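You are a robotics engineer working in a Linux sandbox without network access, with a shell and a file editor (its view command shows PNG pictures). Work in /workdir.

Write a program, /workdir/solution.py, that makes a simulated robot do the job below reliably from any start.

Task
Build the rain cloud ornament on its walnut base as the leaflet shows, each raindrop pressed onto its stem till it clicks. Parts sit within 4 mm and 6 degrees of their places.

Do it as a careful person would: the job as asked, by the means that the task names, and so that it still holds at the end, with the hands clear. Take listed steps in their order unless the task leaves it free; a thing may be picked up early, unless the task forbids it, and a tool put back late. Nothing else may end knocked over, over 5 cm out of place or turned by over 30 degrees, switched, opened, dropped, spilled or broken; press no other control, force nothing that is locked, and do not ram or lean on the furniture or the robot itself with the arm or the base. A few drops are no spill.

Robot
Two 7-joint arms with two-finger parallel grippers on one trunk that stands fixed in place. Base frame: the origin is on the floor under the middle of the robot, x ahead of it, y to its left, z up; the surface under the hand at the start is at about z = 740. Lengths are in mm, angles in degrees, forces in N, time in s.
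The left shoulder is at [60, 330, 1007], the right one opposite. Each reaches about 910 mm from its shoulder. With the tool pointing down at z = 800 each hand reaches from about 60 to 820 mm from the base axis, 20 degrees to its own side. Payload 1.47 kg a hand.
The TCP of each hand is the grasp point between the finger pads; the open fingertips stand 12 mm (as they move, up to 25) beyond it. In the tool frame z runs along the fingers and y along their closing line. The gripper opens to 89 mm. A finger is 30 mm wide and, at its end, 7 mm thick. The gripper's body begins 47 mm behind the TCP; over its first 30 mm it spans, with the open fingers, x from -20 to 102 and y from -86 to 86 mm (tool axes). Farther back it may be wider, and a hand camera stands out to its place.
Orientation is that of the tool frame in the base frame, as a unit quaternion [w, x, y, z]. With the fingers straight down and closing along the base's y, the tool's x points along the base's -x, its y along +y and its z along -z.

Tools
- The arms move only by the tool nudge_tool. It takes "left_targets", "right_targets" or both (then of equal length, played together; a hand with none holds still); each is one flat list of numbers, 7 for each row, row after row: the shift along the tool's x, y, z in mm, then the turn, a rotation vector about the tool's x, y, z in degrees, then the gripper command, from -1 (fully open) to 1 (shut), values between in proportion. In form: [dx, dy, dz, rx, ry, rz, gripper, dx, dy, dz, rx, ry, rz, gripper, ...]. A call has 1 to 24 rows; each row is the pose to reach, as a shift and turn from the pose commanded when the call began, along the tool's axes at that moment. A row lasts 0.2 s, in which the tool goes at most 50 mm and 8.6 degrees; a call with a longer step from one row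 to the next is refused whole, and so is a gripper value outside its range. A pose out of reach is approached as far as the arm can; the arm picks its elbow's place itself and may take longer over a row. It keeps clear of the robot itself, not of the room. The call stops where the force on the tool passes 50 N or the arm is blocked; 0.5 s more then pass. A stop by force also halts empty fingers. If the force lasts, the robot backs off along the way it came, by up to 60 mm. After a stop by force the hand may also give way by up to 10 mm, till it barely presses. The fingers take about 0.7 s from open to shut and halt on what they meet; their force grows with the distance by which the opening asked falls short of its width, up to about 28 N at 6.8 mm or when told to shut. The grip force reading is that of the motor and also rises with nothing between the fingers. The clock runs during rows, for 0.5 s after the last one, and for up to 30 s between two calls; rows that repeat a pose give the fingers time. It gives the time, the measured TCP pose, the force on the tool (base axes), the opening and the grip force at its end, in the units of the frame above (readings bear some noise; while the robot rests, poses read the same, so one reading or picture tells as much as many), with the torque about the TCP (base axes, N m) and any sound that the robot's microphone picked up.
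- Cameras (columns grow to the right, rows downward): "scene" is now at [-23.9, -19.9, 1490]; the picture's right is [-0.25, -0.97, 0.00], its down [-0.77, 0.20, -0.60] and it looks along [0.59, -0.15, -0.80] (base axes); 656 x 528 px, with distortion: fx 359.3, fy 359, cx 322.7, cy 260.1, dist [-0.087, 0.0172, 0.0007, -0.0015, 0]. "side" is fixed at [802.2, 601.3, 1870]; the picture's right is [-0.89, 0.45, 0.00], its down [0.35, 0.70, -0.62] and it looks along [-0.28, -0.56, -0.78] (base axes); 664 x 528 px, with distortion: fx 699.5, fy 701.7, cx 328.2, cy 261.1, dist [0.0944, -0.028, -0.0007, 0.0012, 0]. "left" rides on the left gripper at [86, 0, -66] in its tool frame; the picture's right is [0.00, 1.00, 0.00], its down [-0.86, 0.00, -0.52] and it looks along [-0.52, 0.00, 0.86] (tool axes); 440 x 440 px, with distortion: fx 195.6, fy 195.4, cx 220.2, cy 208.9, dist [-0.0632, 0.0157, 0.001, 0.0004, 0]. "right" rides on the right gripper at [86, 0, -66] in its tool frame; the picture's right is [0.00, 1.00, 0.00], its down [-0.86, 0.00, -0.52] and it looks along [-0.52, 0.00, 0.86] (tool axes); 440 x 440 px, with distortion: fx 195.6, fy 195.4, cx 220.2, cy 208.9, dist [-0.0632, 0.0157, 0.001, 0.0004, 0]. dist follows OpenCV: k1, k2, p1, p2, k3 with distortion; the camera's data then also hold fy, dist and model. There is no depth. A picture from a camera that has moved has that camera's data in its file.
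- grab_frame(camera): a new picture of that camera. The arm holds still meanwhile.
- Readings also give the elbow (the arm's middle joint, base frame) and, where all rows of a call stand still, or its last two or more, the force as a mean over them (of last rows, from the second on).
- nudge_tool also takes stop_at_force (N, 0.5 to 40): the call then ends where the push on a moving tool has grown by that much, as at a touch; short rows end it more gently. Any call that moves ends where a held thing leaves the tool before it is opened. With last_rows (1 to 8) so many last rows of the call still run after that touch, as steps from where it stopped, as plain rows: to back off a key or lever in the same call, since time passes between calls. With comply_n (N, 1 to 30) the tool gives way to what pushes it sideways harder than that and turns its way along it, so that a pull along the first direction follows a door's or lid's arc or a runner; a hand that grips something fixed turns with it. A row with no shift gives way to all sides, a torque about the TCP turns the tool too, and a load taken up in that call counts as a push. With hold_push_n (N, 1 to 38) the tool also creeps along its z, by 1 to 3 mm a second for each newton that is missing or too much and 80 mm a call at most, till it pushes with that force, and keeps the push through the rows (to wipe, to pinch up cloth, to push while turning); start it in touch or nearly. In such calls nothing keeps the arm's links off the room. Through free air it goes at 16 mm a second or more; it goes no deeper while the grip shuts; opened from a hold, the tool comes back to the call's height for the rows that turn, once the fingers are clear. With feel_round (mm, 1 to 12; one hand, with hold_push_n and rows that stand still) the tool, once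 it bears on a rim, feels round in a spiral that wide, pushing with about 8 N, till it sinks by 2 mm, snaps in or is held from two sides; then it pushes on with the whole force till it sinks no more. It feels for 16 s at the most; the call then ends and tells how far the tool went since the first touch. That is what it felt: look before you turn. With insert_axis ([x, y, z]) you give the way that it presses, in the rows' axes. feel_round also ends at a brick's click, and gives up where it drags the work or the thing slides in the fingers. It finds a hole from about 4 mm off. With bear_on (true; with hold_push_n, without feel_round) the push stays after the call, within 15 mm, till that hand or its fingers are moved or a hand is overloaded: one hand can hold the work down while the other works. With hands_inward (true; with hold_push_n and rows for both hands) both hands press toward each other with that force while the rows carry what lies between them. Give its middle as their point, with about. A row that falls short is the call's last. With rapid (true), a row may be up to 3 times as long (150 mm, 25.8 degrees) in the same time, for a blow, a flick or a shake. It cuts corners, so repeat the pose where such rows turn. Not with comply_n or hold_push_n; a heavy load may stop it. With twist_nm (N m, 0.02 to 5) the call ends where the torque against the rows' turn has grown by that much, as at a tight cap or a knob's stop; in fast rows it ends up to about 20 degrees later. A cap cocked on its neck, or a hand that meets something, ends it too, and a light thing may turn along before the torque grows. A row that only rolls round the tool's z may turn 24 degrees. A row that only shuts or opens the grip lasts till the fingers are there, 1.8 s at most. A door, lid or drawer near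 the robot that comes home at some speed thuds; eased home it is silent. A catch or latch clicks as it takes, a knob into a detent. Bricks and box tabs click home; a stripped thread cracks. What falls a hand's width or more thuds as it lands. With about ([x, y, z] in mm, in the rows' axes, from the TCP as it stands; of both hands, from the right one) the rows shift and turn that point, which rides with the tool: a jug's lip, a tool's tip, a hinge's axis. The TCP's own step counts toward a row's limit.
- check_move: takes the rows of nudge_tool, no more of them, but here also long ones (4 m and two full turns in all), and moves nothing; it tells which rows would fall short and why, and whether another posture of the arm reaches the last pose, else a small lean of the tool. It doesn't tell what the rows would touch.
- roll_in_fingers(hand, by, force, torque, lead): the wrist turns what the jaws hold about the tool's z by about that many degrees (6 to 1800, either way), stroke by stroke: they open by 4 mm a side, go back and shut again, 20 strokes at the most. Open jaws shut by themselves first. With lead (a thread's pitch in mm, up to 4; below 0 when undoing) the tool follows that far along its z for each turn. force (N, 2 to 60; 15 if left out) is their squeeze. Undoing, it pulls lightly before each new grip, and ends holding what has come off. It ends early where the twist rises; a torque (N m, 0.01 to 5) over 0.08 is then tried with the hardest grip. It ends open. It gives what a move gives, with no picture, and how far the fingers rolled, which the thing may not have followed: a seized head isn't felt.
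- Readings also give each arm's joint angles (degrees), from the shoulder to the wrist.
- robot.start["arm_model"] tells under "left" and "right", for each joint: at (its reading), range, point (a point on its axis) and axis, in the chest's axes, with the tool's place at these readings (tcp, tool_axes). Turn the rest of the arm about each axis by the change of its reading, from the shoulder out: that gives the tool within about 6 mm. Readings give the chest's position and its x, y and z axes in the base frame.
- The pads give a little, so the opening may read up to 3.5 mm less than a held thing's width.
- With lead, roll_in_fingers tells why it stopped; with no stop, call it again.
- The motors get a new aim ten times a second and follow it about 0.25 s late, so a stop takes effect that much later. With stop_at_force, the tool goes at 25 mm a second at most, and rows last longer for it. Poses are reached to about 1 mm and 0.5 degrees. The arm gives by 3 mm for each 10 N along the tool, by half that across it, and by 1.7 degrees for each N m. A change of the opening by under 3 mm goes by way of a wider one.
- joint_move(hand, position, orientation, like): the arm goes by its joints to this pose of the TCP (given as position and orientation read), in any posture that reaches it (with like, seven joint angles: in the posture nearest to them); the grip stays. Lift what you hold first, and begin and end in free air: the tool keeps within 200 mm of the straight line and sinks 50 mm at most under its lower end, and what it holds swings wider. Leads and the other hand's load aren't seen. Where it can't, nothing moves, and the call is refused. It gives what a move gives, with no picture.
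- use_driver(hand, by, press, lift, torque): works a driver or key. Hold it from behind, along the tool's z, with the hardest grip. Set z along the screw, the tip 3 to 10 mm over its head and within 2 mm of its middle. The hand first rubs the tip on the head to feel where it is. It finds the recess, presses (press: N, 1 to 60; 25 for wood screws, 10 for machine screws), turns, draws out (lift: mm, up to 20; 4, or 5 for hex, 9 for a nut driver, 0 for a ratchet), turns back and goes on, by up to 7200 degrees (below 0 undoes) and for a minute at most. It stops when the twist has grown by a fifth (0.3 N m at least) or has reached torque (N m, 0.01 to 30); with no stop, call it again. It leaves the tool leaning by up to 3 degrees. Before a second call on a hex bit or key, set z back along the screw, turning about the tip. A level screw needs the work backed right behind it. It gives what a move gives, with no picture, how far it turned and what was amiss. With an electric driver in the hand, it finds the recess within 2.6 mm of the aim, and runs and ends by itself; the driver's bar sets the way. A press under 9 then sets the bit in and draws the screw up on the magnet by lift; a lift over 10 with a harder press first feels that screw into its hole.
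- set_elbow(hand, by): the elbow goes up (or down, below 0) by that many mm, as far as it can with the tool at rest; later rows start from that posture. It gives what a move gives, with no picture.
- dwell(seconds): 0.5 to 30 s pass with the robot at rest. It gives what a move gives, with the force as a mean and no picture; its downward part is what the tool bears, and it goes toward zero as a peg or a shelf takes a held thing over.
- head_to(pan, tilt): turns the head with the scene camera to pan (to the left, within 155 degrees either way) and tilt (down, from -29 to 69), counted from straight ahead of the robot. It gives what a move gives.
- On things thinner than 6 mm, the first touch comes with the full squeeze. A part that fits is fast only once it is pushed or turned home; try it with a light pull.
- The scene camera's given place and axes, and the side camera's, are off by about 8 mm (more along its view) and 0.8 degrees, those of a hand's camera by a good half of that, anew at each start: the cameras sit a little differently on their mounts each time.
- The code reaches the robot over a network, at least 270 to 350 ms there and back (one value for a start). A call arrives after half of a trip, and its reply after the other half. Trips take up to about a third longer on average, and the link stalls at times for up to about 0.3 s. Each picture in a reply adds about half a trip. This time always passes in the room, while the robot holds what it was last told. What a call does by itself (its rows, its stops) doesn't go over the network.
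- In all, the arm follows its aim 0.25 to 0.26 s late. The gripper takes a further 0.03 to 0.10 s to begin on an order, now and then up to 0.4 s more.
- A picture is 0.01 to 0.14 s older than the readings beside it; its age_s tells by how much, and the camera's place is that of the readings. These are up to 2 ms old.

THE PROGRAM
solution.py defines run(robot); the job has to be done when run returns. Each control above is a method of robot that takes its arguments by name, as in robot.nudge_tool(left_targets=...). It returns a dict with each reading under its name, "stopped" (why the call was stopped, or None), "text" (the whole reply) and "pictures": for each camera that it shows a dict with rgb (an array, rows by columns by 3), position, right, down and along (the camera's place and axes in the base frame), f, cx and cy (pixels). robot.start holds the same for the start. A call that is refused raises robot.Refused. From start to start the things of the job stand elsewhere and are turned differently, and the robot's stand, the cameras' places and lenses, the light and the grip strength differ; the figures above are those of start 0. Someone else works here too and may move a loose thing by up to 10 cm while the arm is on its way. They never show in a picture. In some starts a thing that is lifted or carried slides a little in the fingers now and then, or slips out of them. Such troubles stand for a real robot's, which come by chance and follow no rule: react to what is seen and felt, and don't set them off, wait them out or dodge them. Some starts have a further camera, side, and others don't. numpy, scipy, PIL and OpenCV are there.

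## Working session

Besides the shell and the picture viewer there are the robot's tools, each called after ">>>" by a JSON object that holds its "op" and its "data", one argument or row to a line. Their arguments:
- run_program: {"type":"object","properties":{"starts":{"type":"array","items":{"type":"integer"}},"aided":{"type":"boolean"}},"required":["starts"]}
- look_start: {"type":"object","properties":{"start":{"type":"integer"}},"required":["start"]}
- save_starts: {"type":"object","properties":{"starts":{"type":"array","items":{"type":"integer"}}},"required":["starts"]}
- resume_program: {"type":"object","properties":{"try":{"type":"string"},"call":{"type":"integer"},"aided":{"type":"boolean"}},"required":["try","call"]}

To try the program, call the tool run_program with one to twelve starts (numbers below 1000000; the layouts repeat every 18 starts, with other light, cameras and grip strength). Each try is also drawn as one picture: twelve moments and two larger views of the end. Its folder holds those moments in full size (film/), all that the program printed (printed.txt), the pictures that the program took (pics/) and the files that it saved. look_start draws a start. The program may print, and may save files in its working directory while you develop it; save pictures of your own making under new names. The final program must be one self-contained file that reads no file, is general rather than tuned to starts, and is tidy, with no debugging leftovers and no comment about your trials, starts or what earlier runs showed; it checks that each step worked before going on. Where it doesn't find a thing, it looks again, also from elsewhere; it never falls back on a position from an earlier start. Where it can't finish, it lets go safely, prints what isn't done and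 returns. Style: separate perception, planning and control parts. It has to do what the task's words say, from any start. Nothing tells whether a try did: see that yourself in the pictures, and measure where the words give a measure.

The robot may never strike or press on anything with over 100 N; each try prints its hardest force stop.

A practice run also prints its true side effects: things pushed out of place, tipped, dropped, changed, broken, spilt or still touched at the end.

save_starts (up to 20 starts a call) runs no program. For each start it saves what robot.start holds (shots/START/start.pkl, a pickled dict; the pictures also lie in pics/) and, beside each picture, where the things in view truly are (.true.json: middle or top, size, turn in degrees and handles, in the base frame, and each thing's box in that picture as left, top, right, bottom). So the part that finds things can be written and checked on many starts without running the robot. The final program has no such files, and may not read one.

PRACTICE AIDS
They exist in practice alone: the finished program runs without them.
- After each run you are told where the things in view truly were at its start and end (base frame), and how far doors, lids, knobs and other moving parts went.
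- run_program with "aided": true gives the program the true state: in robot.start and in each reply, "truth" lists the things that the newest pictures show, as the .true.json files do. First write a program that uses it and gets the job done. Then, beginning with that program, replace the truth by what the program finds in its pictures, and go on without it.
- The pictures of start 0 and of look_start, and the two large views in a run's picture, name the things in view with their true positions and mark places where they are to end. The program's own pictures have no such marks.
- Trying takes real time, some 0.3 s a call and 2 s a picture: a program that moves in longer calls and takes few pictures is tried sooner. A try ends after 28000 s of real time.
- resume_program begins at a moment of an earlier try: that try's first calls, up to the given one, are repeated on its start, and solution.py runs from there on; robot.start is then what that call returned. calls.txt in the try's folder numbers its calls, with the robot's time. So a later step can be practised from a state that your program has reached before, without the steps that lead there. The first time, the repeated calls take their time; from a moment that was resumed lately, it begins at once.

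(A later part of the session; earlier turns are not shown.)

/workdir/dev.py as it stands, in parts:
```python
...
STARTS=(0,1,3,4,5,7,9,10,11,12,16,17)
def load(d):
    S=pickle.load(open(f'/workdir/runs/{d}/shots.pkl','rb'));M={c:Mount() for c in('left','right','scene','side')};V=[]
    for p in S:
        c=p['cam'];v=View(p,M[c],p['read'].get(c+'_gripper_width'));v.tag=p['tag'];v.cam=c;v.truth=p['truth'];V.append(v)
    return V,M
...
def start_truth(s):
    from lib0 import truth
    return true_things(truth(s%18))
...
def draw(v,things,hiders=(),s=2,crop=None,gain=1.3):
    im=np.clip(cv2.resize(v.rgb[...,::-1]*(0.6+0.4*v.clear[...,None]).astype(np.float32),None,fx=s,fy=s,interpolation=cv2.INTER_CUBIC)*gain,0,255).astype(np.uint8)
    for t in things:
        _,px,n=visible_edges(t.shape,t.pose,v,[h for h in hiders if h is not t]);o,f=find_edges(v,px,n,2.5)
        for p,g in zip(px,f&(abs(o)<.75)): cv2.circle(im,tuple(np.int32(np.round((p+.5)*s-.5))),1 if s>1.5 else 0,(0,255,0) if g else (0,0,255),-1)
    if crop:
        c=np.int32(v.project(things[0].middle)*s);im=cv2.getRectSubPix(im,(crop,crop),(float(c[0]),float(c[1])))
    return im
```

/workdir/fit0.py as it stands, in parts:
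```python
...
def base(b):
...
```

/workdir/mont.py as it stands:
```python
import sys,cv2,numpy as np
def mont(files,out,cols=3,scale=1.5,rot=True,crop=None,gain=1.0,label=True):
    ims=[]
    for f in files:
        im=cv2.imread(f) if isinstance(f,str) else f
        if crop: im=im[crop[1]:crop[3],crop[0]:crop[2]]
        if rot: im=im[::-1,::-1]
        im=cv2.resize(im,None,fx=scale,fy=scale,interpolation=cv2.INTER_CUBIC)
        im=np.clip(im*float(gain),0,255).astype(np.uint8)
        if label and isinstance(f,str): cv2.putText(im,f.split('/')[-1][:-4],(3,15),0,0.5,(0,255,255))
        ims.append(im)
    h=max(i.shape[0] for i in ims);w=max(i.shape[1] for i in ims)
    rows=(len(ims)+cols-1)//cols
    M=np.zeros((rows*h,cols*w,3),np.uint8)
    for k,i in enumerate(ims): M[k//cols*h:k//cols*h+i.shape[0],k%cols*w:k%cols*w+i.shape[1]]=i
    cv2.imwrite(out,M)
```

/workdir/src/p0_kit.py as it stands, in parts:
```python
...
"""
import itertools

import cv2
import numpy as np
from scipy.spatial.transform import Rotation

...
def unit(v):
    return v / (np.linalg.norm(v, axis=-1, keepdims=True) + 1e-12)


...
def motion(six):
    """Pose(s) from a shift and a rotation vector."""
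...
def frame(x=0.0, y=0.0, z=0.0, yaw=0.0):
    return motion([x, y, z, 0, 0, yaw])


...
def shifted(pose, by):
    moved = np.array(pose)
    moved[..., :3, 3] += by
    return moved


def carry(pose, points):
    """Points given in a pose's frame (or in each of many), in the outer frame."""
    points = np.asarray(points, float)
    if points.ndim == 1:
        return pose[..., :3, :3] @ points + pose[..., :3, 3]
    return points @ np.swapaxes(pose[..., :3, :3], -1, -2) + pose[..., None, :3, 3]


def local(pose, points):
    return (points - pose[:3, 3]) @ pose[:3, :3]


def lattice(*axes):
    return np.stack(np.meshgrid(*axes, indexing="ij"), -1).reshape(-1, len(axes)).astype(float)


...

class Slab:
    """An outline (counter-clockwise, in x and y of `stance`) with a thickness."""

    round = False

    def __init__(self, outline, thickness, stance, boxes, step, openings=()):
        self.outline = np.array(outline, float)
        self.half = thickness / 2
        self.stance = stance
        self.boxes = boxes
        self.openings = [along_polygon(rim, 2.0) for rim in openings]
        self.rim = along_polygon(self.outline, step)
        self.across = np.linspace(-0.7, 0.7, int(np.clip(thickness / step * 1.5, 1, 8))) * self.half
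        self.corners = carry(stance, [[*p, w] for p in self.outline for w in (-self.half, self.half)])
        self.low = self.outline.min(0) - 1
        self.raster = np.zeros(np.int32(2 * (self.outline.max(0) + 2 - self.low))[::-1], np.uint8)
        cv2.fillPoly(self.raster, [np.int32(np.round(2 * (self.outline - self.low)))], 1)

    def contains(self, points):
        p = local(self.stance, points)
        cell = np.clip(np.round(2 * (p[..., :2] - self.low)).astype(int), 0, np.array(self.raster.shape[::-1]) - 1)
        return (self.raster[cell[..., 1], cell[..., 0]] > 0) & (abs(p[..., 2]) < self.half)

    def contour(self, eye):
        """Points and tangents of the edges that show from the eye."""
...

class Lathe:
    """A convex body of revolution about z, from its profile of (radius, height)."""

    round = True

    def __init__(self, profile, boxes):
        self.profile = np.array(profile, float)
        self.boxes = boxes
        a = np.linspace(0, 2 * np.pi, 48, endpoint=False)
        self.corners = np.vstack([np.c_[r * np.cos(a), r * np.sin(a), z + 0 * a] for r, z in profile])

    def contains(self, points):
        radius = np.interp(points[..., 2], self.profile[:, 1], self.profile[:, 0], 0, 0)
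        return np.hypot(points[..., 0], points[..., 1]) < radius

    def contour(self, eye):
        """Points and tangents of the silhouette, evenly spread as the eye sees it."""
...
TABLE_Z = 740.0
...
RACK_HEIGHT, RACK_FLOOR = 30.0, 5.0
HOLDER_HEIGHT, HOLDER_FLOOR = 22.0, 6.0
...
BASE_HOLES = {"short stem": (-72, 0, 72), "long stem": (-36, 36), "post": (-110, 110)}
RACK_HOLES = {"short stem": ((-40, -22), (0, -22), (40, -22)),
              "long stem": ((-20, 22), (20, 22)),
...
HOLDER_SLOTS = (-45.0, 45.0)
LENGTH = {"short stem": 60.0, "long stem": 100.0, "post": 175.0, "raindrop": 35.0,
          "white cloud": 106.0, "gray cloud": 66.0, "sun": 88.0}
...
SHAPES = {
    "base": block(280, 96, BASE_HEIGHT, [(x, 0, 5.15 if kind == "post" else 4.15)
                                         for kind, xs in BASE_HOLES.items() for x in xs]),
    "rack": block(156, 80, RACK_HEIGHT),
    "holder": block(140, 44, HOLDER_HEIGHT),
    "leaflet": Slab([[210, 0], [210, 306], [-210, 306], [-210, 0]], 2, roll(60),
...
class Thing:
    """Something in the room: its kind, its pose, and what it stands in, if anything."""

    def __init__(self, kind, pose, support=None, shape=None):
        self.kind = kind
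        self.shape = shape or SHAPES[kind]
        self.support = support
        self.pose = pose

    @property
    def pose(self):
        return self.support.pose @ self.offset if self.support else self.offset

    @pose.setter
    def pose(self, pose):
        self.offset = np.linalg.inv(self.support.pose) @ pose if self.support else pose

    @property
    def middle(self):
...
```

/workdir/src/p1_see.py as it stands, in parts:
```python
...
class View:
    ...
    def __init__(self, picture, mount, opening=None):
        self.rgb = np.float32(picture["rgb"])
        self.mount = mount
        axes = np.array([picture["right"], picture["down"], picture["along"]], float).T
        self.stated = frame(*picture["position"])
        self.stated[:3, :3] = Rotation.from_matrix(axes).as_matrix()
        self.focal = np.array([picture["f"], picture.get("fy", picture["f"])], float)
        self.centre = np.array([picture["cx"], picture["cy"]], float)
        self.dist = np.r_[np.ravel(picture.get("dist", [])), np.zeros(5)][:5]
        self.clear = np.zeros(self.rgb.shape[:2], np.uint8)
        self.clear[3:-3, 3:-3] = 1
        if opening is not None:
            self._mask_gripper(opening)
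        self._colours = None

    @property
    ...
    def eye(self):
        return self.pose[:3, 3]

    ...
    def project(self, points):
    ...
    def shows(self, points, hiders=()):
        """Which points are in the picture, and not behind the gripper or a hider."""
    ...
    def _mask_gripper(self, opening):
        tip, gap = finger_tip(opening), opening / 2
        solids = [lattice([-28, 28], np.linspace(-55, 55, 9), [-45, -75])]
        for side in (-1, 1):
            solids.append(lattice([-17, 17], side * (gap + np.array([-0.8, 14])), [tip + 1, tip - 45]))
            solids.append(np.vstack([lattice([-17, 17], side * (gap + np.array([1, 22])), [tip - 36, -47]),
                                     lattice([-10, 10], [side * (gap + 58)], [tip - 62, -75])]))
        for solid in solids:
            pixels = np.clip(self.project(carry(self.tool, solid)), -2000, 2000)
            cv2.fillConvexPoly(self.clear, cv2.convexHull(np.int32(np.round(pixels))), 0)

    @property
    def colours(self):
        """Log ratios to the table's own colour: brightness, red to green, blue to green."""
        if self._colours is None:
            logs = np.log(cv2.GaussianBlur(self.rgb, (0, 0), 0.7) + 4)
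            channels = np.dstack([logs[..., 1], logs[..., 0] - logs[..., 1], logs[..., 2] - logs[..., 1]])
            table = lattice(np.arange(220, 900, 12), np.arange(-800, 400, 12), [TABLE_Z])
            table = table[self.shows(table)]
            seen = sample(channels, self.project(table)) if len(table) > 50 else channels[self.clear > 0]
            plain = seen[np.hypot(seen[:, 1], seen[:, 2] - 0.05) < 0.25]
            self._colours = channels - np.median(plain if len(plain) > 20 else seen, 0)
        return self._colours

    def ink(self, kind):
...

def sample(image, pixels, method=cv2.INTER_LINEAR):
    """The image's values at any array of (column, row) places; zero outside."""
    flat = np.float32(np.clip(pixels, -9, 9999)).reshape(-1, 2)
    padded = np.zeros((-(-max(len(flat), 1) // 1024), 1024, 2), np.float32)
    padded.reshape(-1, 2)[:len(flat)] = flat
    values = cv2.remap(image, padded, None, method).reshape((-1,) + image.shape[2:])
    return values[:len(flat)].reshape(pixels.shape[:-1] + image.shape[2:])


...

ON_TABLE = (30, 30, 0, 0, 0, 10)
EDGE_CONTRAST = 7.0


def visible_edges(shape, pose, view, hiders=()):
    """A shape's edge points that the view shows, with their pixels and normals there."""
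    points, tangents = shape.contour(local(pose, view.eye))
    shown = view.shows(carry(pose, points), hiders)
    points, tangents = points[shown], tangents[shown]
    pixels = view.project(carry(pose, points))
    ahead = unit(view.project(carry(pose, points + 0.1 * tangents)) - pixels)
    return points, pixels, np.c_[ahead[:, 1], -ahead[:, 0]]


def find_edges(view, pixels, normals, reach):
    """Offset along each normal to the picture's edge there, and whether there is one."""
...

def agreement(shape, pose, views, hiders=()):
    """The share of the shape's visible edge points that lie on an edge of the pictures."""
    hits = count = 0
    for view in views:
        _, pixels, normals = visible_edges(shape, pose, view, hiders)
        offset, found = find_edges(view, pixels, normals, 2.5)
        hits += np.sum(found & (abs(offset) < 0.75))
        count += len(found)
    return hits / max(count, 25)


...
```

View /workdir/pics/a.png

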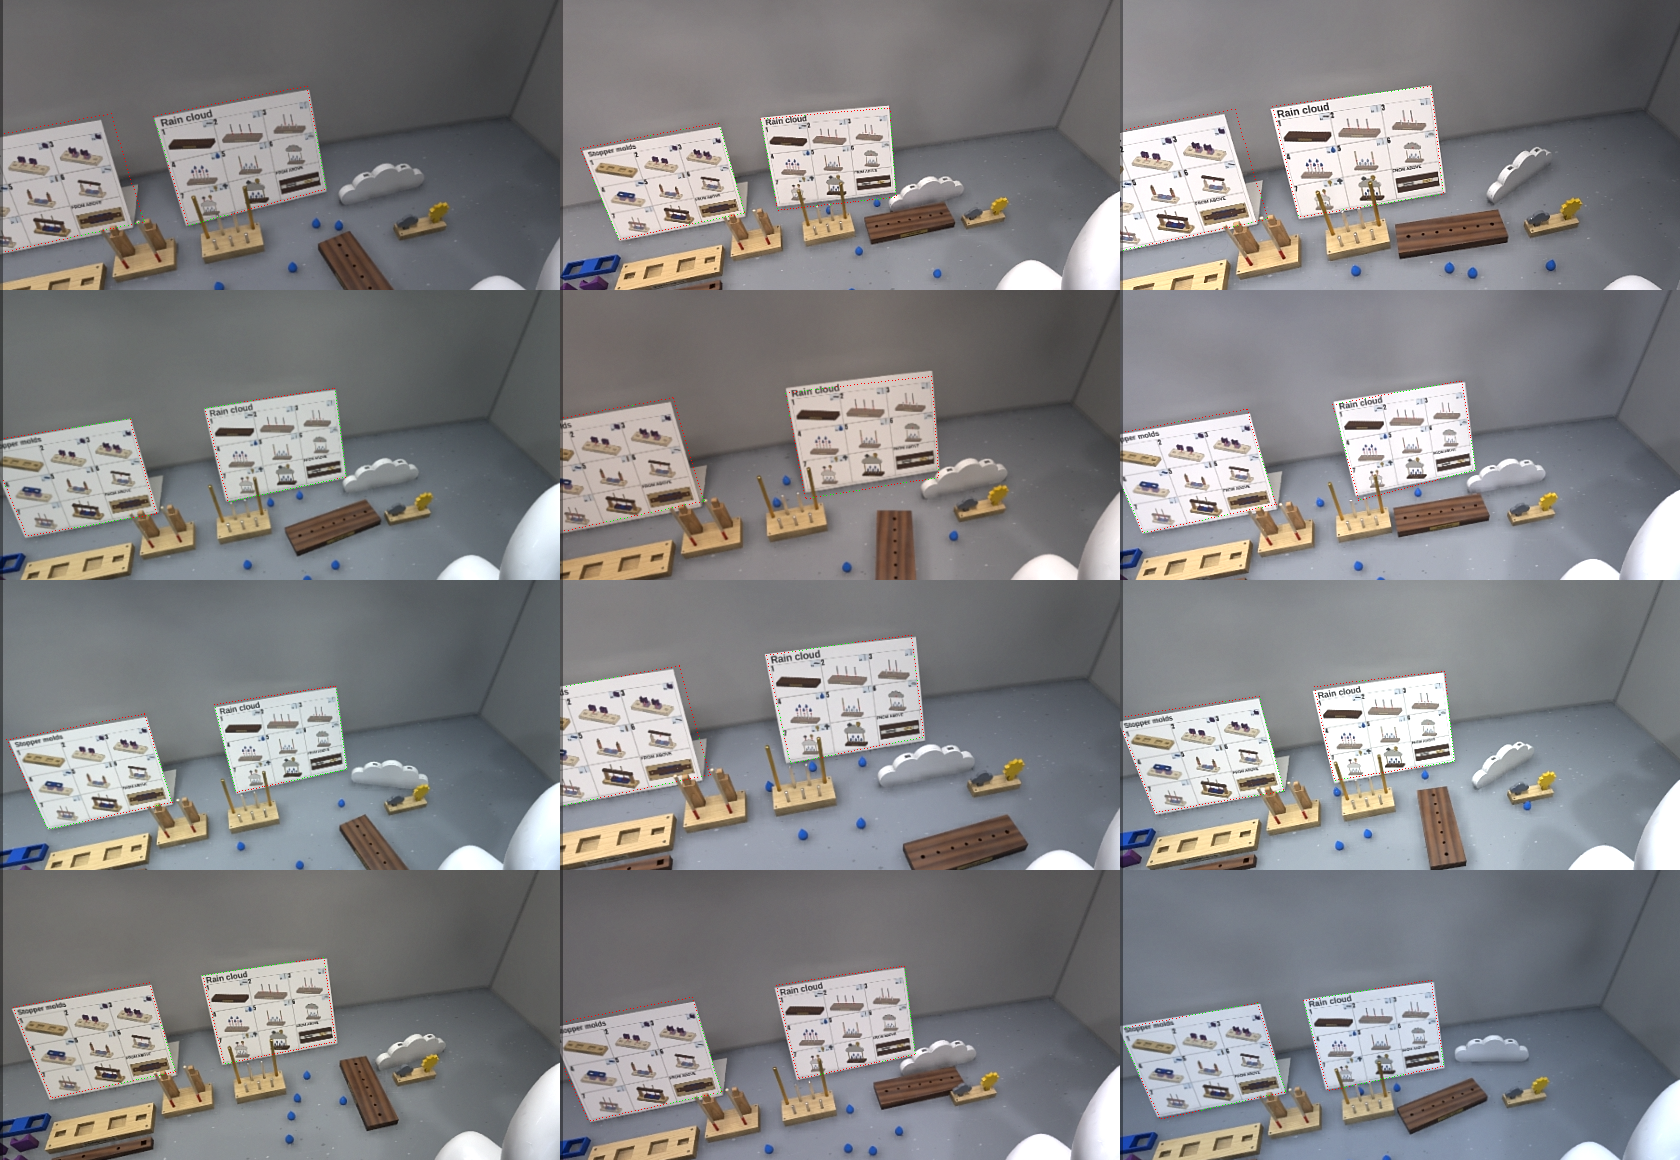

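```bash
cd /workdir && cat > t5.py <<'E'
from dev import *
cal=pickle.load(open('cal.pkl','rb'))
V,M=load('007_start3');M['right'].error=cal[3]['right'];ims=[];X=np.array([475,25,744.])
for i,v in enumerate(V):
    if i>=20 and v.shows(X[None])[0]:
        c=v.project(X);print(i,v.cam,v.tag,np.linalg.norm(v.eye-X).round());ims.append(cv2.getRectSubPix(np.uint8(v.rgb[...,::-1]),(110,110),tuple(map(float,c))))
ims=ims[:6]
V,M=load('006_start2');M['right'].error=np.array([0.82,-0.84,3.49,-0.24,-0.09,0.21])
seen=set()
for i,v in enumerate(V):
    if v.tag.startswith('over') and v.tag not in seen:
        seen.add(v.tag);ims.append(np.uint8(v.rgb[190:300,165:275,::-1]) if 'stem' in v.tag or 'drop' in v.tag else cv2.resize(np.uint8(v.rgb[110:330,110:330,::-1]),(110,110),interpolation=cv2.INTER_AREA))
mont(ims,'pics/a.png',cols=5,scale=3,rot=False,gain=1.4)
E
python t5.py
```

```text
21 side side 1025.0
```

View /workdir/pics/a.png

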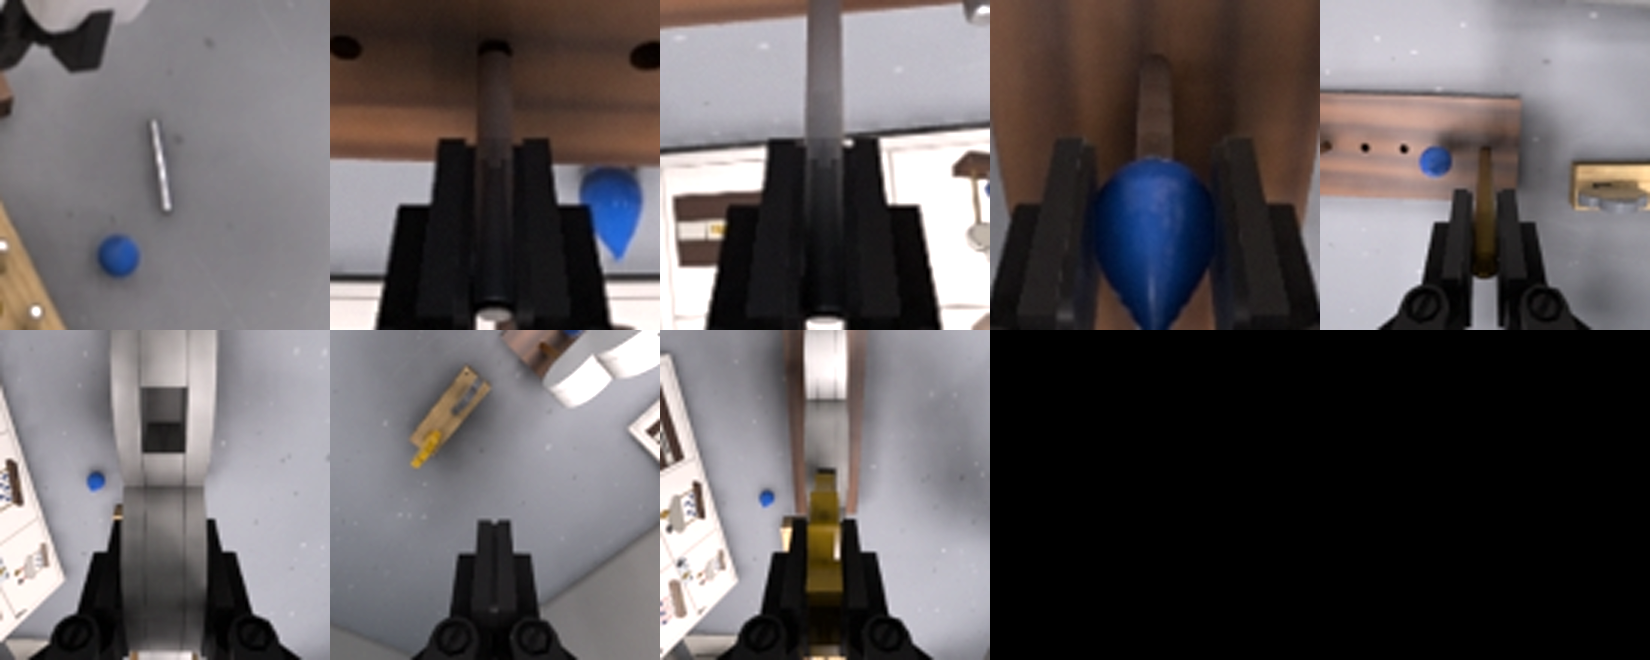

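```bash
cd /workdir && python - <<'E'
s=open('src/p1_see.py').read()
head=s[:s.index('    @property\n    def colours')]
mid=s[s.index('def sample('):s.index('def agreement(')]
mid=mid.replace('''ON_TABLE = (30, 30, 0, 0, 0, 10)
EDGE_CONTRAST = 7.0
''','''ON_TABLE = (30, 30, 0, 0, 0, 10)
ANY_WAY = (30, 30, 10, 10, 10, 10)
FIXED = (0, 0, 0, 0, 0, 0)
WIDE_SEARCH = (7, 5, 3, 2, 1.3, 1.3)
EDGE_CONTRAST = 7.0
''')
head=head.replace("        self._colours = None\n","        self._fields = {}\n")
head=head.replace('''        for solid in solids:
            pixels = np.clip(self.project(carry(self.tool, solid)), -2000, 2000)
            cv2.fillConvexPoly(self.clear, cv2.convexHull(np.int32(np.round(pixels))), 0)
''','''        for solid in solids:
            self._blank(self.clear, carry(self.tool, solid))

    def _blank(self, mask, points):
        pixels = np.clip(self.project(points), -2000, 2000)
        cv2.fillConvexPoly(mask, cv2.convexHull(np.int32(np.round(pixels))), 0)

    def without(self, things):
        """Mask of the pixels that show neither the gripper nor one of the things."""
        mask = np.ones_like(self.clear)
        for thing in things:
            points = carry(thing.pose, thing.shape.skin)
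            ahead = unit(local(self.pose, points))[:, 2] > 0.35
            if ahead.sum() > 2:
                self._blank(mask, points[ahead])
        return cv2.erode(mask, np.ones((7, 7))) & self.clear
''')
rest='''    @functools.cached_property
    def colours(self):
        """Log ratios to the table's own colour: brightness, red to green, blue to green."""
        logs = np.log(cv2.GaussianBlur(self.rgb, (0, 0), 0.7) + 4)
        channels = np.dstack([logs[..., 1], logs[..., 0] - logs[..., 1], logs[..., 2] - logs[..., 1]])
        table = lattice(np.arange(220, 900, 12), np.arange(-800, 400, 12), [TABLE_Z])
        table = table[self.shows(table)]
        seen = sample(channels, self.project(table)) if len(table) > 50 else channels[self.clear > 0]
        plain = seen[np.hypot(seen[:, 1], seen[:, 2] - 0.05) < 0.25]
        return channels - np.median(plain if len(plain) > 20 else seen, 0)

    def ink(self, kind):
        """For each pixel, how much it has that kind of thing's colour (0 to 1)."""
        light, red, blue = np.moveaxis(self.colours, -1, 0)
        margins = COLOUR_RULES[kind](light, red, blue)
        return np.float32(np.clip(0.5 + np.min(margins, 0) / 0.1, 0, 1))

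    def edge_field(self, blur):
        """Per pixel, the edge's doubled direction, as a vector that is longer for a clearer edge."""
        if blur not in self._fields:
            dy, dx = np.gradient(cv2.GaussianBlur(self.rgb, (0, 0), blur), axis=(0, 1))
            field = np.dstack([(dx * dx - dy * dy).sum(2), 2 * (dx * dy).sum(2)])
            size = np.sqrt(np.linalg.norm(field, axis=2, keepdims=True) + 1e-6)
            self._fields[blur] = np.float32(field / size / (size + 8 / blur) * self.clear[..., None])
        return self._fields[blur]


def pale_wood(light, red, blue):
    return light + 0.6, red - 0.08, -blue - 0.22, -blue - 1.35 * red, 0.6 + blue


def gray_metal(light, red, blue):
    """Without colour of its own, but brighter or darker than what lies around it."""
    around = cv2.medianBlur(np.uint8(np.clip(128 + 80 * light, 0, 255)), 61) / 80 - 1.6
    contrast = cv2.morphologyEx(np.float32(abs(light - around)), cv2.MORPH_CLOSE, np.ones((3, 3)))
    return contrast - 0.13, 0.17 - abs(red), 0.22 - abs(blue)


COLOUR_RULES = {
    "base": lambda light, red, blue: (0.25 - light, red - 0.12, -blue - 0.02, blue + 1.3 * red),
    "rack": pale_wood,
    "holder": pale_wood,
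    "leaflet": lambda light, red, blue: (light - 0.2, 0.22 - abs(red), 0.28 - abs(blue)),
    "white cloud": lambda light, red, blue: (0.5 * (light - 0.33), 0.13 - abs(red), 0.16 - abs(blue)),
    "gray cloud": gray_metal,
    "short stem": gray_metal,
    "long stem": gray_metal,
    "raindrop": lambda light, red, blue: (blue - 0.25, -red - 0.15),
    "post": lambda light, red, blue: (red - 0.05, -blue - 0.45),
    "sun": lambda light, red, blue: (red - 0.05, -blue - 0.6, -blue - 3.3 * red),
    "plate": lambda light, red, blue: (-blue - 0.35, -blue - 1.5 * red),
    "coloured": lambda light, red, blue: (np.hypot(red, blue) - 0.17, light + 2),
}


'''
tail='''def agreement(group, views, hiders=()):
    """The share of the things' visible edge points that lie on an edge of the pictures."""
    hits = count = 0
    for thing, view in itertools.product(group, views):
        _, pixels, normals = visible_edges(thing, thing.pose, view, hiders)
        offset, found = find_edges(view, pixels, normals, 2.5)
        hits += np.sum(found & (abs(offset) < 0.9))
        count += len(found)
    return hits / max(count, 25)


def fit(group, views, freedom, hiders=(), reaches=(3, 2, 1.3), pivot=None, mount=None):
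    """Moves a thing, and a camera's mount if given, till the edges match the views.

    The group is that thing, then others that go with it. freedom is how far it
    may plausibly be off, along and about the axes of the pivot.
    """
    pivot = frame(*group[0].middle) if pivot is None else pivot
    free = np.flatnonzero(freedom)
    spread = np.r_[np.array(freedom, float)[free], [4, 4, 6, 0.6, 0.6, 0.6] if mount else []]
    state = np.r_[np.zeros(len(free)), mount.error if mount else []]
    offsets = np.linalg.inv(pivot) @ np.array([thing.pose for thing in group])

    def poses(values):
        if mount:
            mount.error = values[-6:]
        six = np.zeros(6)
        six[free] = values[:len(free)]
        return pivot @ motion(six) @ offsets

    def misses(values, matches):
        now = poses(values)
        return np.concatenate([((view.project(carry(now[i], points)) - pixels) * normals).sum(1)
                               for i, view, points, pixels, normals in matches])

    for reach in reaches:
        matches = []
        for (i, pose), view in itertools.product(enumerate(poses(state)), views):
            points, pixels, normals = visible_edges(group[i], pose, view, hiders)
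            offset, found = find_edges(view, pixels, normals, reach)
            matches.append((i, view, points[found], (pixels + normals * offset[:, None])[found], normals[found]))
        miss = misses(state, matches)
        slope = np.array([(misses(state + 0.01 * e, matches) - miss) / 0.01 for e in np.eye(len(state))]).T
        step = np.zeros(len(state))
        for scale in np.geomspace(reach, 0.2 * reach, 8):
            weight = 1 / (1 + ((miss + slope @ step) / scale) ** 2)
            step = -np.linalg.solve((slope.T * weight) @ slope + np.diag(spread ** -2.0),
                                    (slope.T * weight) @ miss + state / spread ** 2)
        state = state + step
        group[0].pose = poses(state)[0]


def edge_scores(thing, candidates, views, hiders=(), blur=1.0):
    """How well the thing's edges would meet the pictures' at each of some poses near its own."""
    total, count = np.zeros(len(candidates)), 0
    for view in views:
        points, _, normals = visible_edges(thing, thing.pose, view, hiders)
        thin = slice(None, None, len(points) // 100 + 1)
        points, normals = points[thin], normals[thin]
        seen = sample(view.edge_field(blur), view.project(carry(candidates, points)))
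        doubled = np.c_[normals[:, 0] ** 2 - normals[:, 1] ** 2, 2 * normals[:, 0] * normals[:, 1]]
        total += np.einsum("cpk,pk->c", seen, np.float32(doubled))
        count += len(points)
    return total / max(count, 25)


def snap(thing, views, span, turn, hiders=()):
    """Slides and turns a roughly placed thing on the table to where its edges fit best."""
    for blur, share in ((2.0, 1.0), (1.0, 0.25)):
        shifts = np.linspace(-span, span, 11) * share
        turns = np.linspace(-turn, turn, 7) * share
        pivot = frame(*thing.middle)
        candidates = pivot @ motion(lattice(shifts, shifts, [0], [0], [0], turns)) @ np.linalg.inv(pivot) @ thing.pose
        thing.pose = candidates[edge_scores(thing, candidates, views, hiders, blur).argmax()]


# ---- Finding things by their colour -----------------------------------------

CELL = 4.0
AREA_X, AREA_Y = np.arange(150, 1080, CELL), np.arange(-1000, 900, CELL)


def sections(kind, stance):
    """Level cuts through a thing's top: the height, the places on it, and those just beside it."""
    if kind == "leaflet":
        row, ends = np.arange(-204, 205, 3.0), np.r_[-245:-215:3.0, 215:245:3.0]
        cuts = [(z, lattice(row, [z * 0.577]), lattice(ends, [z * 0.577])) for z in (60, 130)]
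        return cuts + [(0, lattice(row, [6, 10]), lattice(row, [-12, -20]))]
    corners = carry(stance, SHAPES[kind].corners)
    xs, ys = (np.arange(low - 18, high + 19, 2.0) for low, high in zip(corners.min(0)[:2], corners.max(0)))
    zs = np.arange(0.5, corners[:, 2].max(), 1.5)
    solid = SHAPES[kind].contains(local(stance, lattice(xs, ys, zs))).reshape(len(xs), len(ys), -1)
    gap, nearest = ndimage.distance_transform_edt(~solid.any(2), 2.0, return_indices=True)
    top = (solid * zs).max(2)[tuple(nearest)].ravel()
    places, gap = lattice(xs, ys), gap.ravel()
    levels = np.unique(np.round(np.quantile(top[gap == 0], [0.15, 0.5, 0.85]) / 4) * 4)
    if kind == "raindrop":
        return [(14, places[gap == 0], places[(gap > 5) & (gap < 18)])]
    cuts = [(z, places[(gap == 0) & (abs(top - z) < 7)], places[(gap > 5) & (gap < 18) & (abs(top - z) < 7)])
            for z in levels]
    return [cut for cut in cuts if len(cut[2])]


def spot(kind, views, level, known=(), stance=np.eye(4), count=1):
    """The likeliest rough poses of a thing that rests on a level, and isn't a known one."""
    cuts = sections(kind, stance)
    inks = [(view, view.ink(kind), view.without(known)) for view in views]
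    maps = []
    for z, _, _ in cuts:
        points = lattice(AREA_X, AREA_Y, [level + z])
        total, seen = np.zeros(len(points)), np.full(len(points), 0.1 * len(views))
        for view, ink, mask in inks:
            pixels = view.project(points)
            shown = sample(mask, pixels, cv2.INTER_NEAREST)
            total += shown * sample(ink, pixels)
            seen += shown
        maps.append(np.float32(total / seen).reshape(len(AREA_X), len(AREA_Y)))
    best, best_yaw = np.full(maps[0].shape, -9.0), np.zeros(maps[0].shape)
    half = int(max(np.linalg.norm(around, axis=1).max() for _, _, around in cuts) / CELL) + 2
    for yaw in np.arange(-140, -39, 4) if kind == "leaflet" else np.arange(-180, 180, np.clip(150 / half, 4, 30)):
        score = 0
        for picture, (_, inside, around) in zip(maps, cuts):
            kernel = np.zeros((2 * half + 1, 2 * half + 1), np.float32)
            for places, sign in ((inside, 1), (around, -1)):
                cells = np.round(places @ frame(yaw=yaw)[:2, :2].T / CELL).astype(int) + half
                np.add.at(kernel, tuple(cells.T), sign / len(places) / len(cuts))
            score = score + cv2.filter2D(picture, -1, kernel, borderType=cv2.BORDER_CONSTANT)
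        best_yaw[score > best] = yaw
        best = np.maximum(best, score)
    found = []
    while len(found) < count and best.max() > 0.12:
        i, j = np.unravel_index(best.argmax(), best.shape)
        found.append(Thing(kind, frame(AREA_X[i], AREA_Y[j], level, best_yaw[i, j]) @ stance))
        cv2.circle(best, (int(j), int(i)), half if kind == "leaflet" else max(5, half // 3), -9.0, -1)
    return found


def colouring(thing, views, hiders=(), points=None, kind=None):
    """How much of the thing's own colour the views show where it should be (0 to 1)."""
    points = carry(thing.pose, thing.shape.core if points is None else points)
    others = [t for t in hiders if t is not thing]
    seen = [sample(view.ink(kind or thing.kind), view.project(points[view.shows(points, others)])) for view in views]
    return np.concatenate(seen).sum() / (sum(map(len, seen)) + 0.1 * len(points))


def plate_evidence(base, views, hiders=()):
    """How much brass shows on the base's front face, and how much on its back."""
    shares = []
    for side in (-1, 1):
        plate = lattice(np.linspace(-32, 32, 17), [side * 48.0], [10, 13, 16])
        facing = [view for view in views if side * unit(local(base.pose, view.eye) - plate.mean(0))[1] > 0.3]
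        shares.append(max([colouring(base, [view], hiders, plate, "plate") for view in facing], default=0.0))
    return shares


class Clutter:
    """Coloured things that are not of this kit, carved out of many views as small cubes."""

    SIZE = 10.0

    def __init__(self, views, things, table):
        axes = np.arange(200, 960, self.SIZE), np.arange(-900, 700, self.SIZE), table + np.arange(5, 240, self.SIZE)
        points = lattice(*axes)
        for view in views:
            coloured = cv2.dilate(view.ink("coloured"), np.ones((7, 7))) > 0.5
            points = points[sample(view.without(things) & ~coloured, view.project(points), cv2.INTER_NEAREST) == 0]
        votes = sum(sample(view.without(things), view.project(points), cv2.INTER_NEAREST) for view in views)
        points = points[votes >= 3]
        points = points[np.min([thing.distance(points) for thing in things], 0) > 20]
        self.cubes = cKDTree(np.vstack([points, [0, 0, 0]]))

    def distance(self, points):
        return np.minimum(self.cubes.query(points, distance_upper_bound=110)[0], 110)


class Room:
    """What is known of the things on the table."""

    def __init__(self):
        self.table = TABLE_Z
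        self.things = []
        self.clutter = None

    def of(self, *kinds):
        return [thing for thing in self.things if thing.kind in kinds]

    def riders(self, support):
        return [thing for thing in self.things if thing.support is support]

    def forget(self, thing):
        self.things = [t for t in self.things if t is not thing]

    def belief(self, thing, views):
        """How well the views bear out that the thing is where it is thought to be (0 to 1)."""
        edges = agreement([thing], views, self.things)
        return edges * min(1.0, 0.2 + colouring(thing, views, self.things) / LEAST_COLOUR.get(thing.kind, 0.5))

    def candidates(self, kind, views, stance=np.eye(4), level=None, count=3):
        """Things of a kind that the views may show besides the known ones, each with its belief."""
        known = [t for t in self.things if t.kind not in UNLIKE.get(kind, ())]
        found = []
        for thing in spot(kind, views, level or self.table, known, stance, count):
            near = sorted((v for v in views if v.shows(carry(thing.pose, thing.shape.core), self.things).mean() > 0.3),
                          key=lambda view: np.linalg.norm(view.eye - thing.middle))[:5]
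            if near:
                small = np.ptp(thing.shape.corners, axis=0).max() < 90
                snap(thing, near, 8 if small else 18, 25 if small else 6, self.things)
                fit([thing], near, ON_TABLE, self.things)
                if all(t.distance(thing.middle) > 0 for t in self.things):
                    found.append((self.belief(thing, near) * min(1.0, 0.6 + 0.2 * len(near)), thing))
        return sorted(found, key=lambda pair: -pair[0])

    def fill(self, fixture, views):
        """Puts into the rack or the holder the parts that it comes with; gives their belief."""
        layouts = []
        for yaw in (0, 180):
            parts = [Thing(kind, fixture.pose @ frame(yaw=yaw) @ frame(*place), fixture)
                     for kind, place in CONTENTS[fixture.kind]]
            telling = [part for part in parts if part.kind in ("post", "sun")]
            layouts.append((np.mean([colouring(part, views, [fixture]) for part in telling]), parts))
        return max(layouts, key=lambda pair: pair[0])


LEAST_COLOUR = {"white cloud": 0.15, "gray cloud": 0.25, "short stem": 0.25, "long stem": 0.25}
UNLIKE = {"raindrop": ("base", "rack", "holder", "white cloud", "short stem", "long stem", "post"),
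          "post": ("base",), "sun": ("base", "rack", "holder"), "white cloud": ("base", "rack", "holder"),
          "gray cloud": ("base",), "short stem": ("base",), "long stem": ("base",)}
'''
mid=mid.replace('''def visible_edges(shape, pose, view, hiders=()):
    """A shape's edge points that the view shows, with their pixels and normals there."""
    points, tangents = shape.contour(local(pose, view.eye))
    shown = view.shows(carry(pose, points), hiders)
''','''def visible_edges(thing, pose, view, hiders=()):
    """The edge points that the view shows of a thing at a pose, with their pixels and normals."""
    points, tangents = thing.shape.contour(local(pose, view.eye))
    shown = view.shows(carry(pose, points), [t for t in hiders if t is not thing])
''')
open('src/p1_see.py','w').write(head+rest+mid+tail)
s=open('src/p0_kit.py').read()
s=s.replace("import itertools\n","import functools\nimport itertools\n").replace("from scipy.spatial.transform","from scipy import ndimage\nfrom scipy.spatial import cKDTree\nfrom scipy.spatial.transform")
s=s.replace('''class Slab:
''','''class Shape:
    """What all shapes derive from their corners and their inside."""

    @functools.cached_property
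    def core(self):
        """Points well inside the shape."""
        low, high = self.corners.min(0), self.corners.max(0)
        points = lattice(*(np.linspace(a, b, int(np.clip((b - a) / 5, 3, 14)))[1:-1] for a, b in zip(low, high)))
        return points[self.contains(points)]

    def resting(self, turn):
        """The pose in which the shape, so turned, rests on a level with its middle over the origin."""
        corners = carry(turn, self.corners)
        middle = (corners.min(0) + corners.max(0)) / 2
        return shifted(turn, [-middle[0], -middle[1], -corners[:, 2].min()])


class Slab(Shape):
''').replace("class Lathe:","class Lathe(Shape):")
s=s.replace('''        self.low = self.outline.min(0) - 1
''','''        self.skin = np.vstack([self.corners, carry(stance, np.c_[self.rim[0], 0 * self.rim[0][:, 0]])])
        self.low = self.outline.min(0) - 1
''').replace('''z + 0 * a] for r, z in profile])
''','''z + 0 * a] for r, z in profile])
        self.skin = self.corners[::4]
''')
a=s.index('RACK_HOLES =');b=s.index('LENGTH =')
s=s[:a]+'''CONTENTS = {"rack": [("short stem", (x, -22, RACK_FLOOR)) for x in (-40, 0, 40)]
            + [("long stem", (x, 22, RACK_FLOOR)) for x in (-20, 20)]
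            + [("post", (x, 22, RACK_FLOOR)) for x in (-60, 60)],
            "holder": [("gray cloud", (-45, 0, HOLDER_FLOOR)), ("sun", (45, 0, HOLDER_FLOOR))]}
'''+s[b:]
s=s.replace('''    def __init__(self, kind, pose, support=None, shape=None):
        self.kind = kind
        self.shape = shape or SHAPES[kind]''','''    def __init__(self, kind, pose, support=None):
        self.kind = kind
        self.shape = SHAPES[kind]''')
open('src/p0_kit.py','w').write(s)
s=open('dev.py').read()
s=s.replace("visible_edges(t.shape,t.pose,v,[h for h in hiders if h is not t])","visible_edges(t,t.pose,v,hiders)")
open('dev.py','w').write(s)
E
cat > t1.py <<'E'
from dev import *
ims=[]
for s in STARTS:
    V,M=load(f'007_start{s}');T=start_truth(s)
    def err(t): return min(np.linalg.norm(t.pose[:2,3]-u.pose[:2,3]) for u in T if u.kind==t.kind)
    t0=time.time();R=Room();out=[]
    R.things+=spot('leaflet',V[:1],740,count=2)
    b=spot('base',V[:1],740,R.things)[0];out.append(f'head base {err(b):.0f}')
    rv=[v for v in V if v.cam=='right' and v.tag in('survey','base')];lv=[v for v in V if v.cam=='left']
    b=spot('base',rv,740,R.things)[0];snap(b,rv,18,6);fit([b],rv,(30,30,3,0,0,10),(),WIDE_SEARCH,mount=M['right']);out.append(f'base {err(b):.1f} z{b.pose[2,3]:.1f} {R.belief(b,rv):.2f}');R.things.append(b)
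    for k in ('rack','holder'):
        c=[(bl,)+R.fill(t,rv)+(t,) for bl,t in R.candidates(k,rv,count=4)]
        c.sort(key=lambda x:-x[0]*x[1]);out.append(k+' '+' '.join(f'{x[0]:.2f}*{x[1]:.2f}:{err(x[3]):.1f}' for x in c[:2]))
        R.things+=[c[0][3]]+c[0][2]
    fit(R.of('base','rack','post'),lv,FIXED,R.things,WIDE_SEARCH,mount=M['left']);out.append(f"L {agreement(R.of('base','rack'),lv,R.things):.2f}")
    c=R.candidates('white cloud',rv);out.append('cloud '+' '.join(f'{x:.2f}:{err(t):.1f}' for x,t in c[:2]));R.things.append(c[0][1])
    c=R.candidates('raindrop',rv+lv,count=8);out.append('drops '+' '.join(f'{x:.2f}:{err(t):.0f}' for x,t in c[:7]));R.things+=[t for _,t in c[:5]]
    tb=[t for t in T if t.kind=='base'][0]
    out.append('plate %.2f %.2f'%tuple(plate_evidence(tb,rv+lv,[t for t in R.things if t is not b])))
    t1=time.time();C=Clutter(rv+lv+V[:1],R.things,740);P=C.cubes.data[:-1]
    H=np.zeros((80,160));np.maximum.at(H,(np.int32((960-P[:,0])/10),np.int32((699-P[:,1])/10)),P[:,2]-720);im=cv2.applyColorMap(np.uint8(H),cv2.COLORMAP_INFERNO)
    for t in T:
        for p in carry(t.pose,t.shape.skin): im[int((960-p[0])/10),int((699-p[1])/10)]=(0,255,0)
    ims.append(im)
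    print(s,f'{t1-t0:.1f}s {time.time()-t1:.1f}s',*out,sep='|')
mont(ims,'pics/a.png',cols=3,scale=3,rot=False)
E
python t1.py
```

```text
0|7.5s 0.3s|head base 11|base 0.3 z739.9 0.99|rack 0.86*0.93:0.3 0.67*0.25:224.3|holder 0.84*0.89:0.7 0.65*0.85:11.4|L 0.94|cloud 0.80:0.1 0.35:50.5|drops 1.00:1 0.99:1 0.99:0 0.99:1 0.97:1|plate 0.91 0.00
1|7.5s 0.3s|head base 23|base 0.5 z739.6 0.97|rack 0.79*0.95:0.7 0.47*0.22:27.1|holder 0.90*0.85:0.5 0.66*0.67:15.3|L 0.47|cloud 0.80:0.2 0.42:14.8|drops 0.99:0 0.76:1 0.71:1 0.70:2 0.58:1|plate 0.03 0.00
3|7.6s 0.2s|head base 19|base 5.5 z737.1 0.61|rack 0.37*0.52:17.5 0.49*0.32:2.5|holder 0.70*0.78:5.1 0.66*0.72:4.9|L 0.44|cloud 0.50:5.9 0.27:89.8|drops 0.77:589 0.57:542 0.55:8 0.52:5 0.41:4 0.37:4 0.33:3|plate 0.00 0.00
4|7.5s 0.2s|head base 2|base 0.6 z740.6 0.99|rack 0.78*0.97:1.2 0.54*0.48:225.4|holder 0.92*0.94:0.6 0.70*0.84:13.0|L 0.51|cloud 0.80:1.3 0.23:63.5|drops 0.83:1 0.79:1 0.74:1 0.53:710 0.52:710 0.51:2 0.43:1|plate 0.04 0.00
5|7.2s 0.3s|head base 16|base 1.1 z741.0 0.99|rack 0.87*0.95:1.4 0.43*0.17:225.9|holder 0.86*0.87:0.6 0.63*0.79:12.3|L 0.94|cloud 0.79:0.8 0.24:75.8|drops 1.00:0 1.00:1 0.97:0 0.97:1 0.96:0 0.54:630 0.49:632|plate 0.04 0.00
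7|7.3s 0.2s|head base 8|base 1.1 z741.1 0.98|rack 0.82*0.88:0.3 0.51*0.41:9.7|holder 0.80*0.80:1.2 0.55*0.81:11.1|L 0.89|cloud 0.85:1.4 0.31:71.7|drops 1.00:1 0.99:1 0.98:2 0.96:2 0.89:2 0.51:559 0.50:559|plate 0.15 0.00
9|7.1s 0.2s|head base 5|base 0.7 z740.0 1.00|rack 0.79*0.93:0.3 0.57*0.07:29.9|holder 0.85*0.90:0.7 0.68*0.80:10.5|L 0.82|cloud 0.86:0.8 0.40:19.5|drops 1.00:1 0.98:2 0.90:1 0.85:1 0.83:1 0.48:649 0.48:649|plate 0.91 0.00
10|7.9s 0.2s|head base 17|base 1.4 z740.0 0.99|rack 0.84*0.77:0.7 0.84*0.77:1.1|holder 0.82*0.92:0.9 0.63*0.81:7.8|L 0.96|cloud 0.85:1.3 0.30:52.7|drops 1.00:1 0.99:1 0.97:1 0.94:1 0.93:1|plate 0.00 0.00
11|8.0s 0.2s|head base 16|base 0.5 z739.9 1.00|rack 0.93*0.95:0.4 0.48*0.16:223.7|holder 0.73*0.92:0.5 0.56*0.80:14.6|L 0.96|cloud 0.80:0.3 0.35:55.3|drops 1.00:1 1.00:1 0.99:0 0.98:1 0.96:1 0.61:585 0.61:585|plate 0.88 0.00
12|7.5s 0.2s|head base 17|base 0.4 z740.0 1.00|rack 0.85*0.94:0.2 0.56*0.50:216.6|holder 0.92*0.87:0.2 0.66*0.82:12.1|L 0.98|cloud 0.83:0.7 0.52:11.7|drops 0.99:1 0.99:1 0.98:0 0.95:0 0.94:1|plate 0.91 0.00
16|7.3s 0.2s|head base 10|base 0.6 z739.6 0.96|rack 0.83*0.80:0.6 0.82*0.80:0.5|holder 0.67*0.70:0.6 0.51*0.70:9.0|L 0.91|cloud 0.78:0.3 0.26:56.3|drops 0.98:1 0.97:1 0.96:1 0.96:1 0.93:1 0.57:568 0.50:572|plate 0.00 0.00
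17|7.0s 0.2s|head base 12|base 1.2 z740.7 0.96|rack 0.84*0.93:0.5 0.49*0.27:15.7|holder 0.90*0.81:1.6 0.65*0.68:14.5|L 0.86|cloud 0.80:2.8 0.30:634.9|drops 0.98:1 0.97:0 0.94:1 0.93:1 0.84:1 0.28:366|plate 0.00 0.00
```

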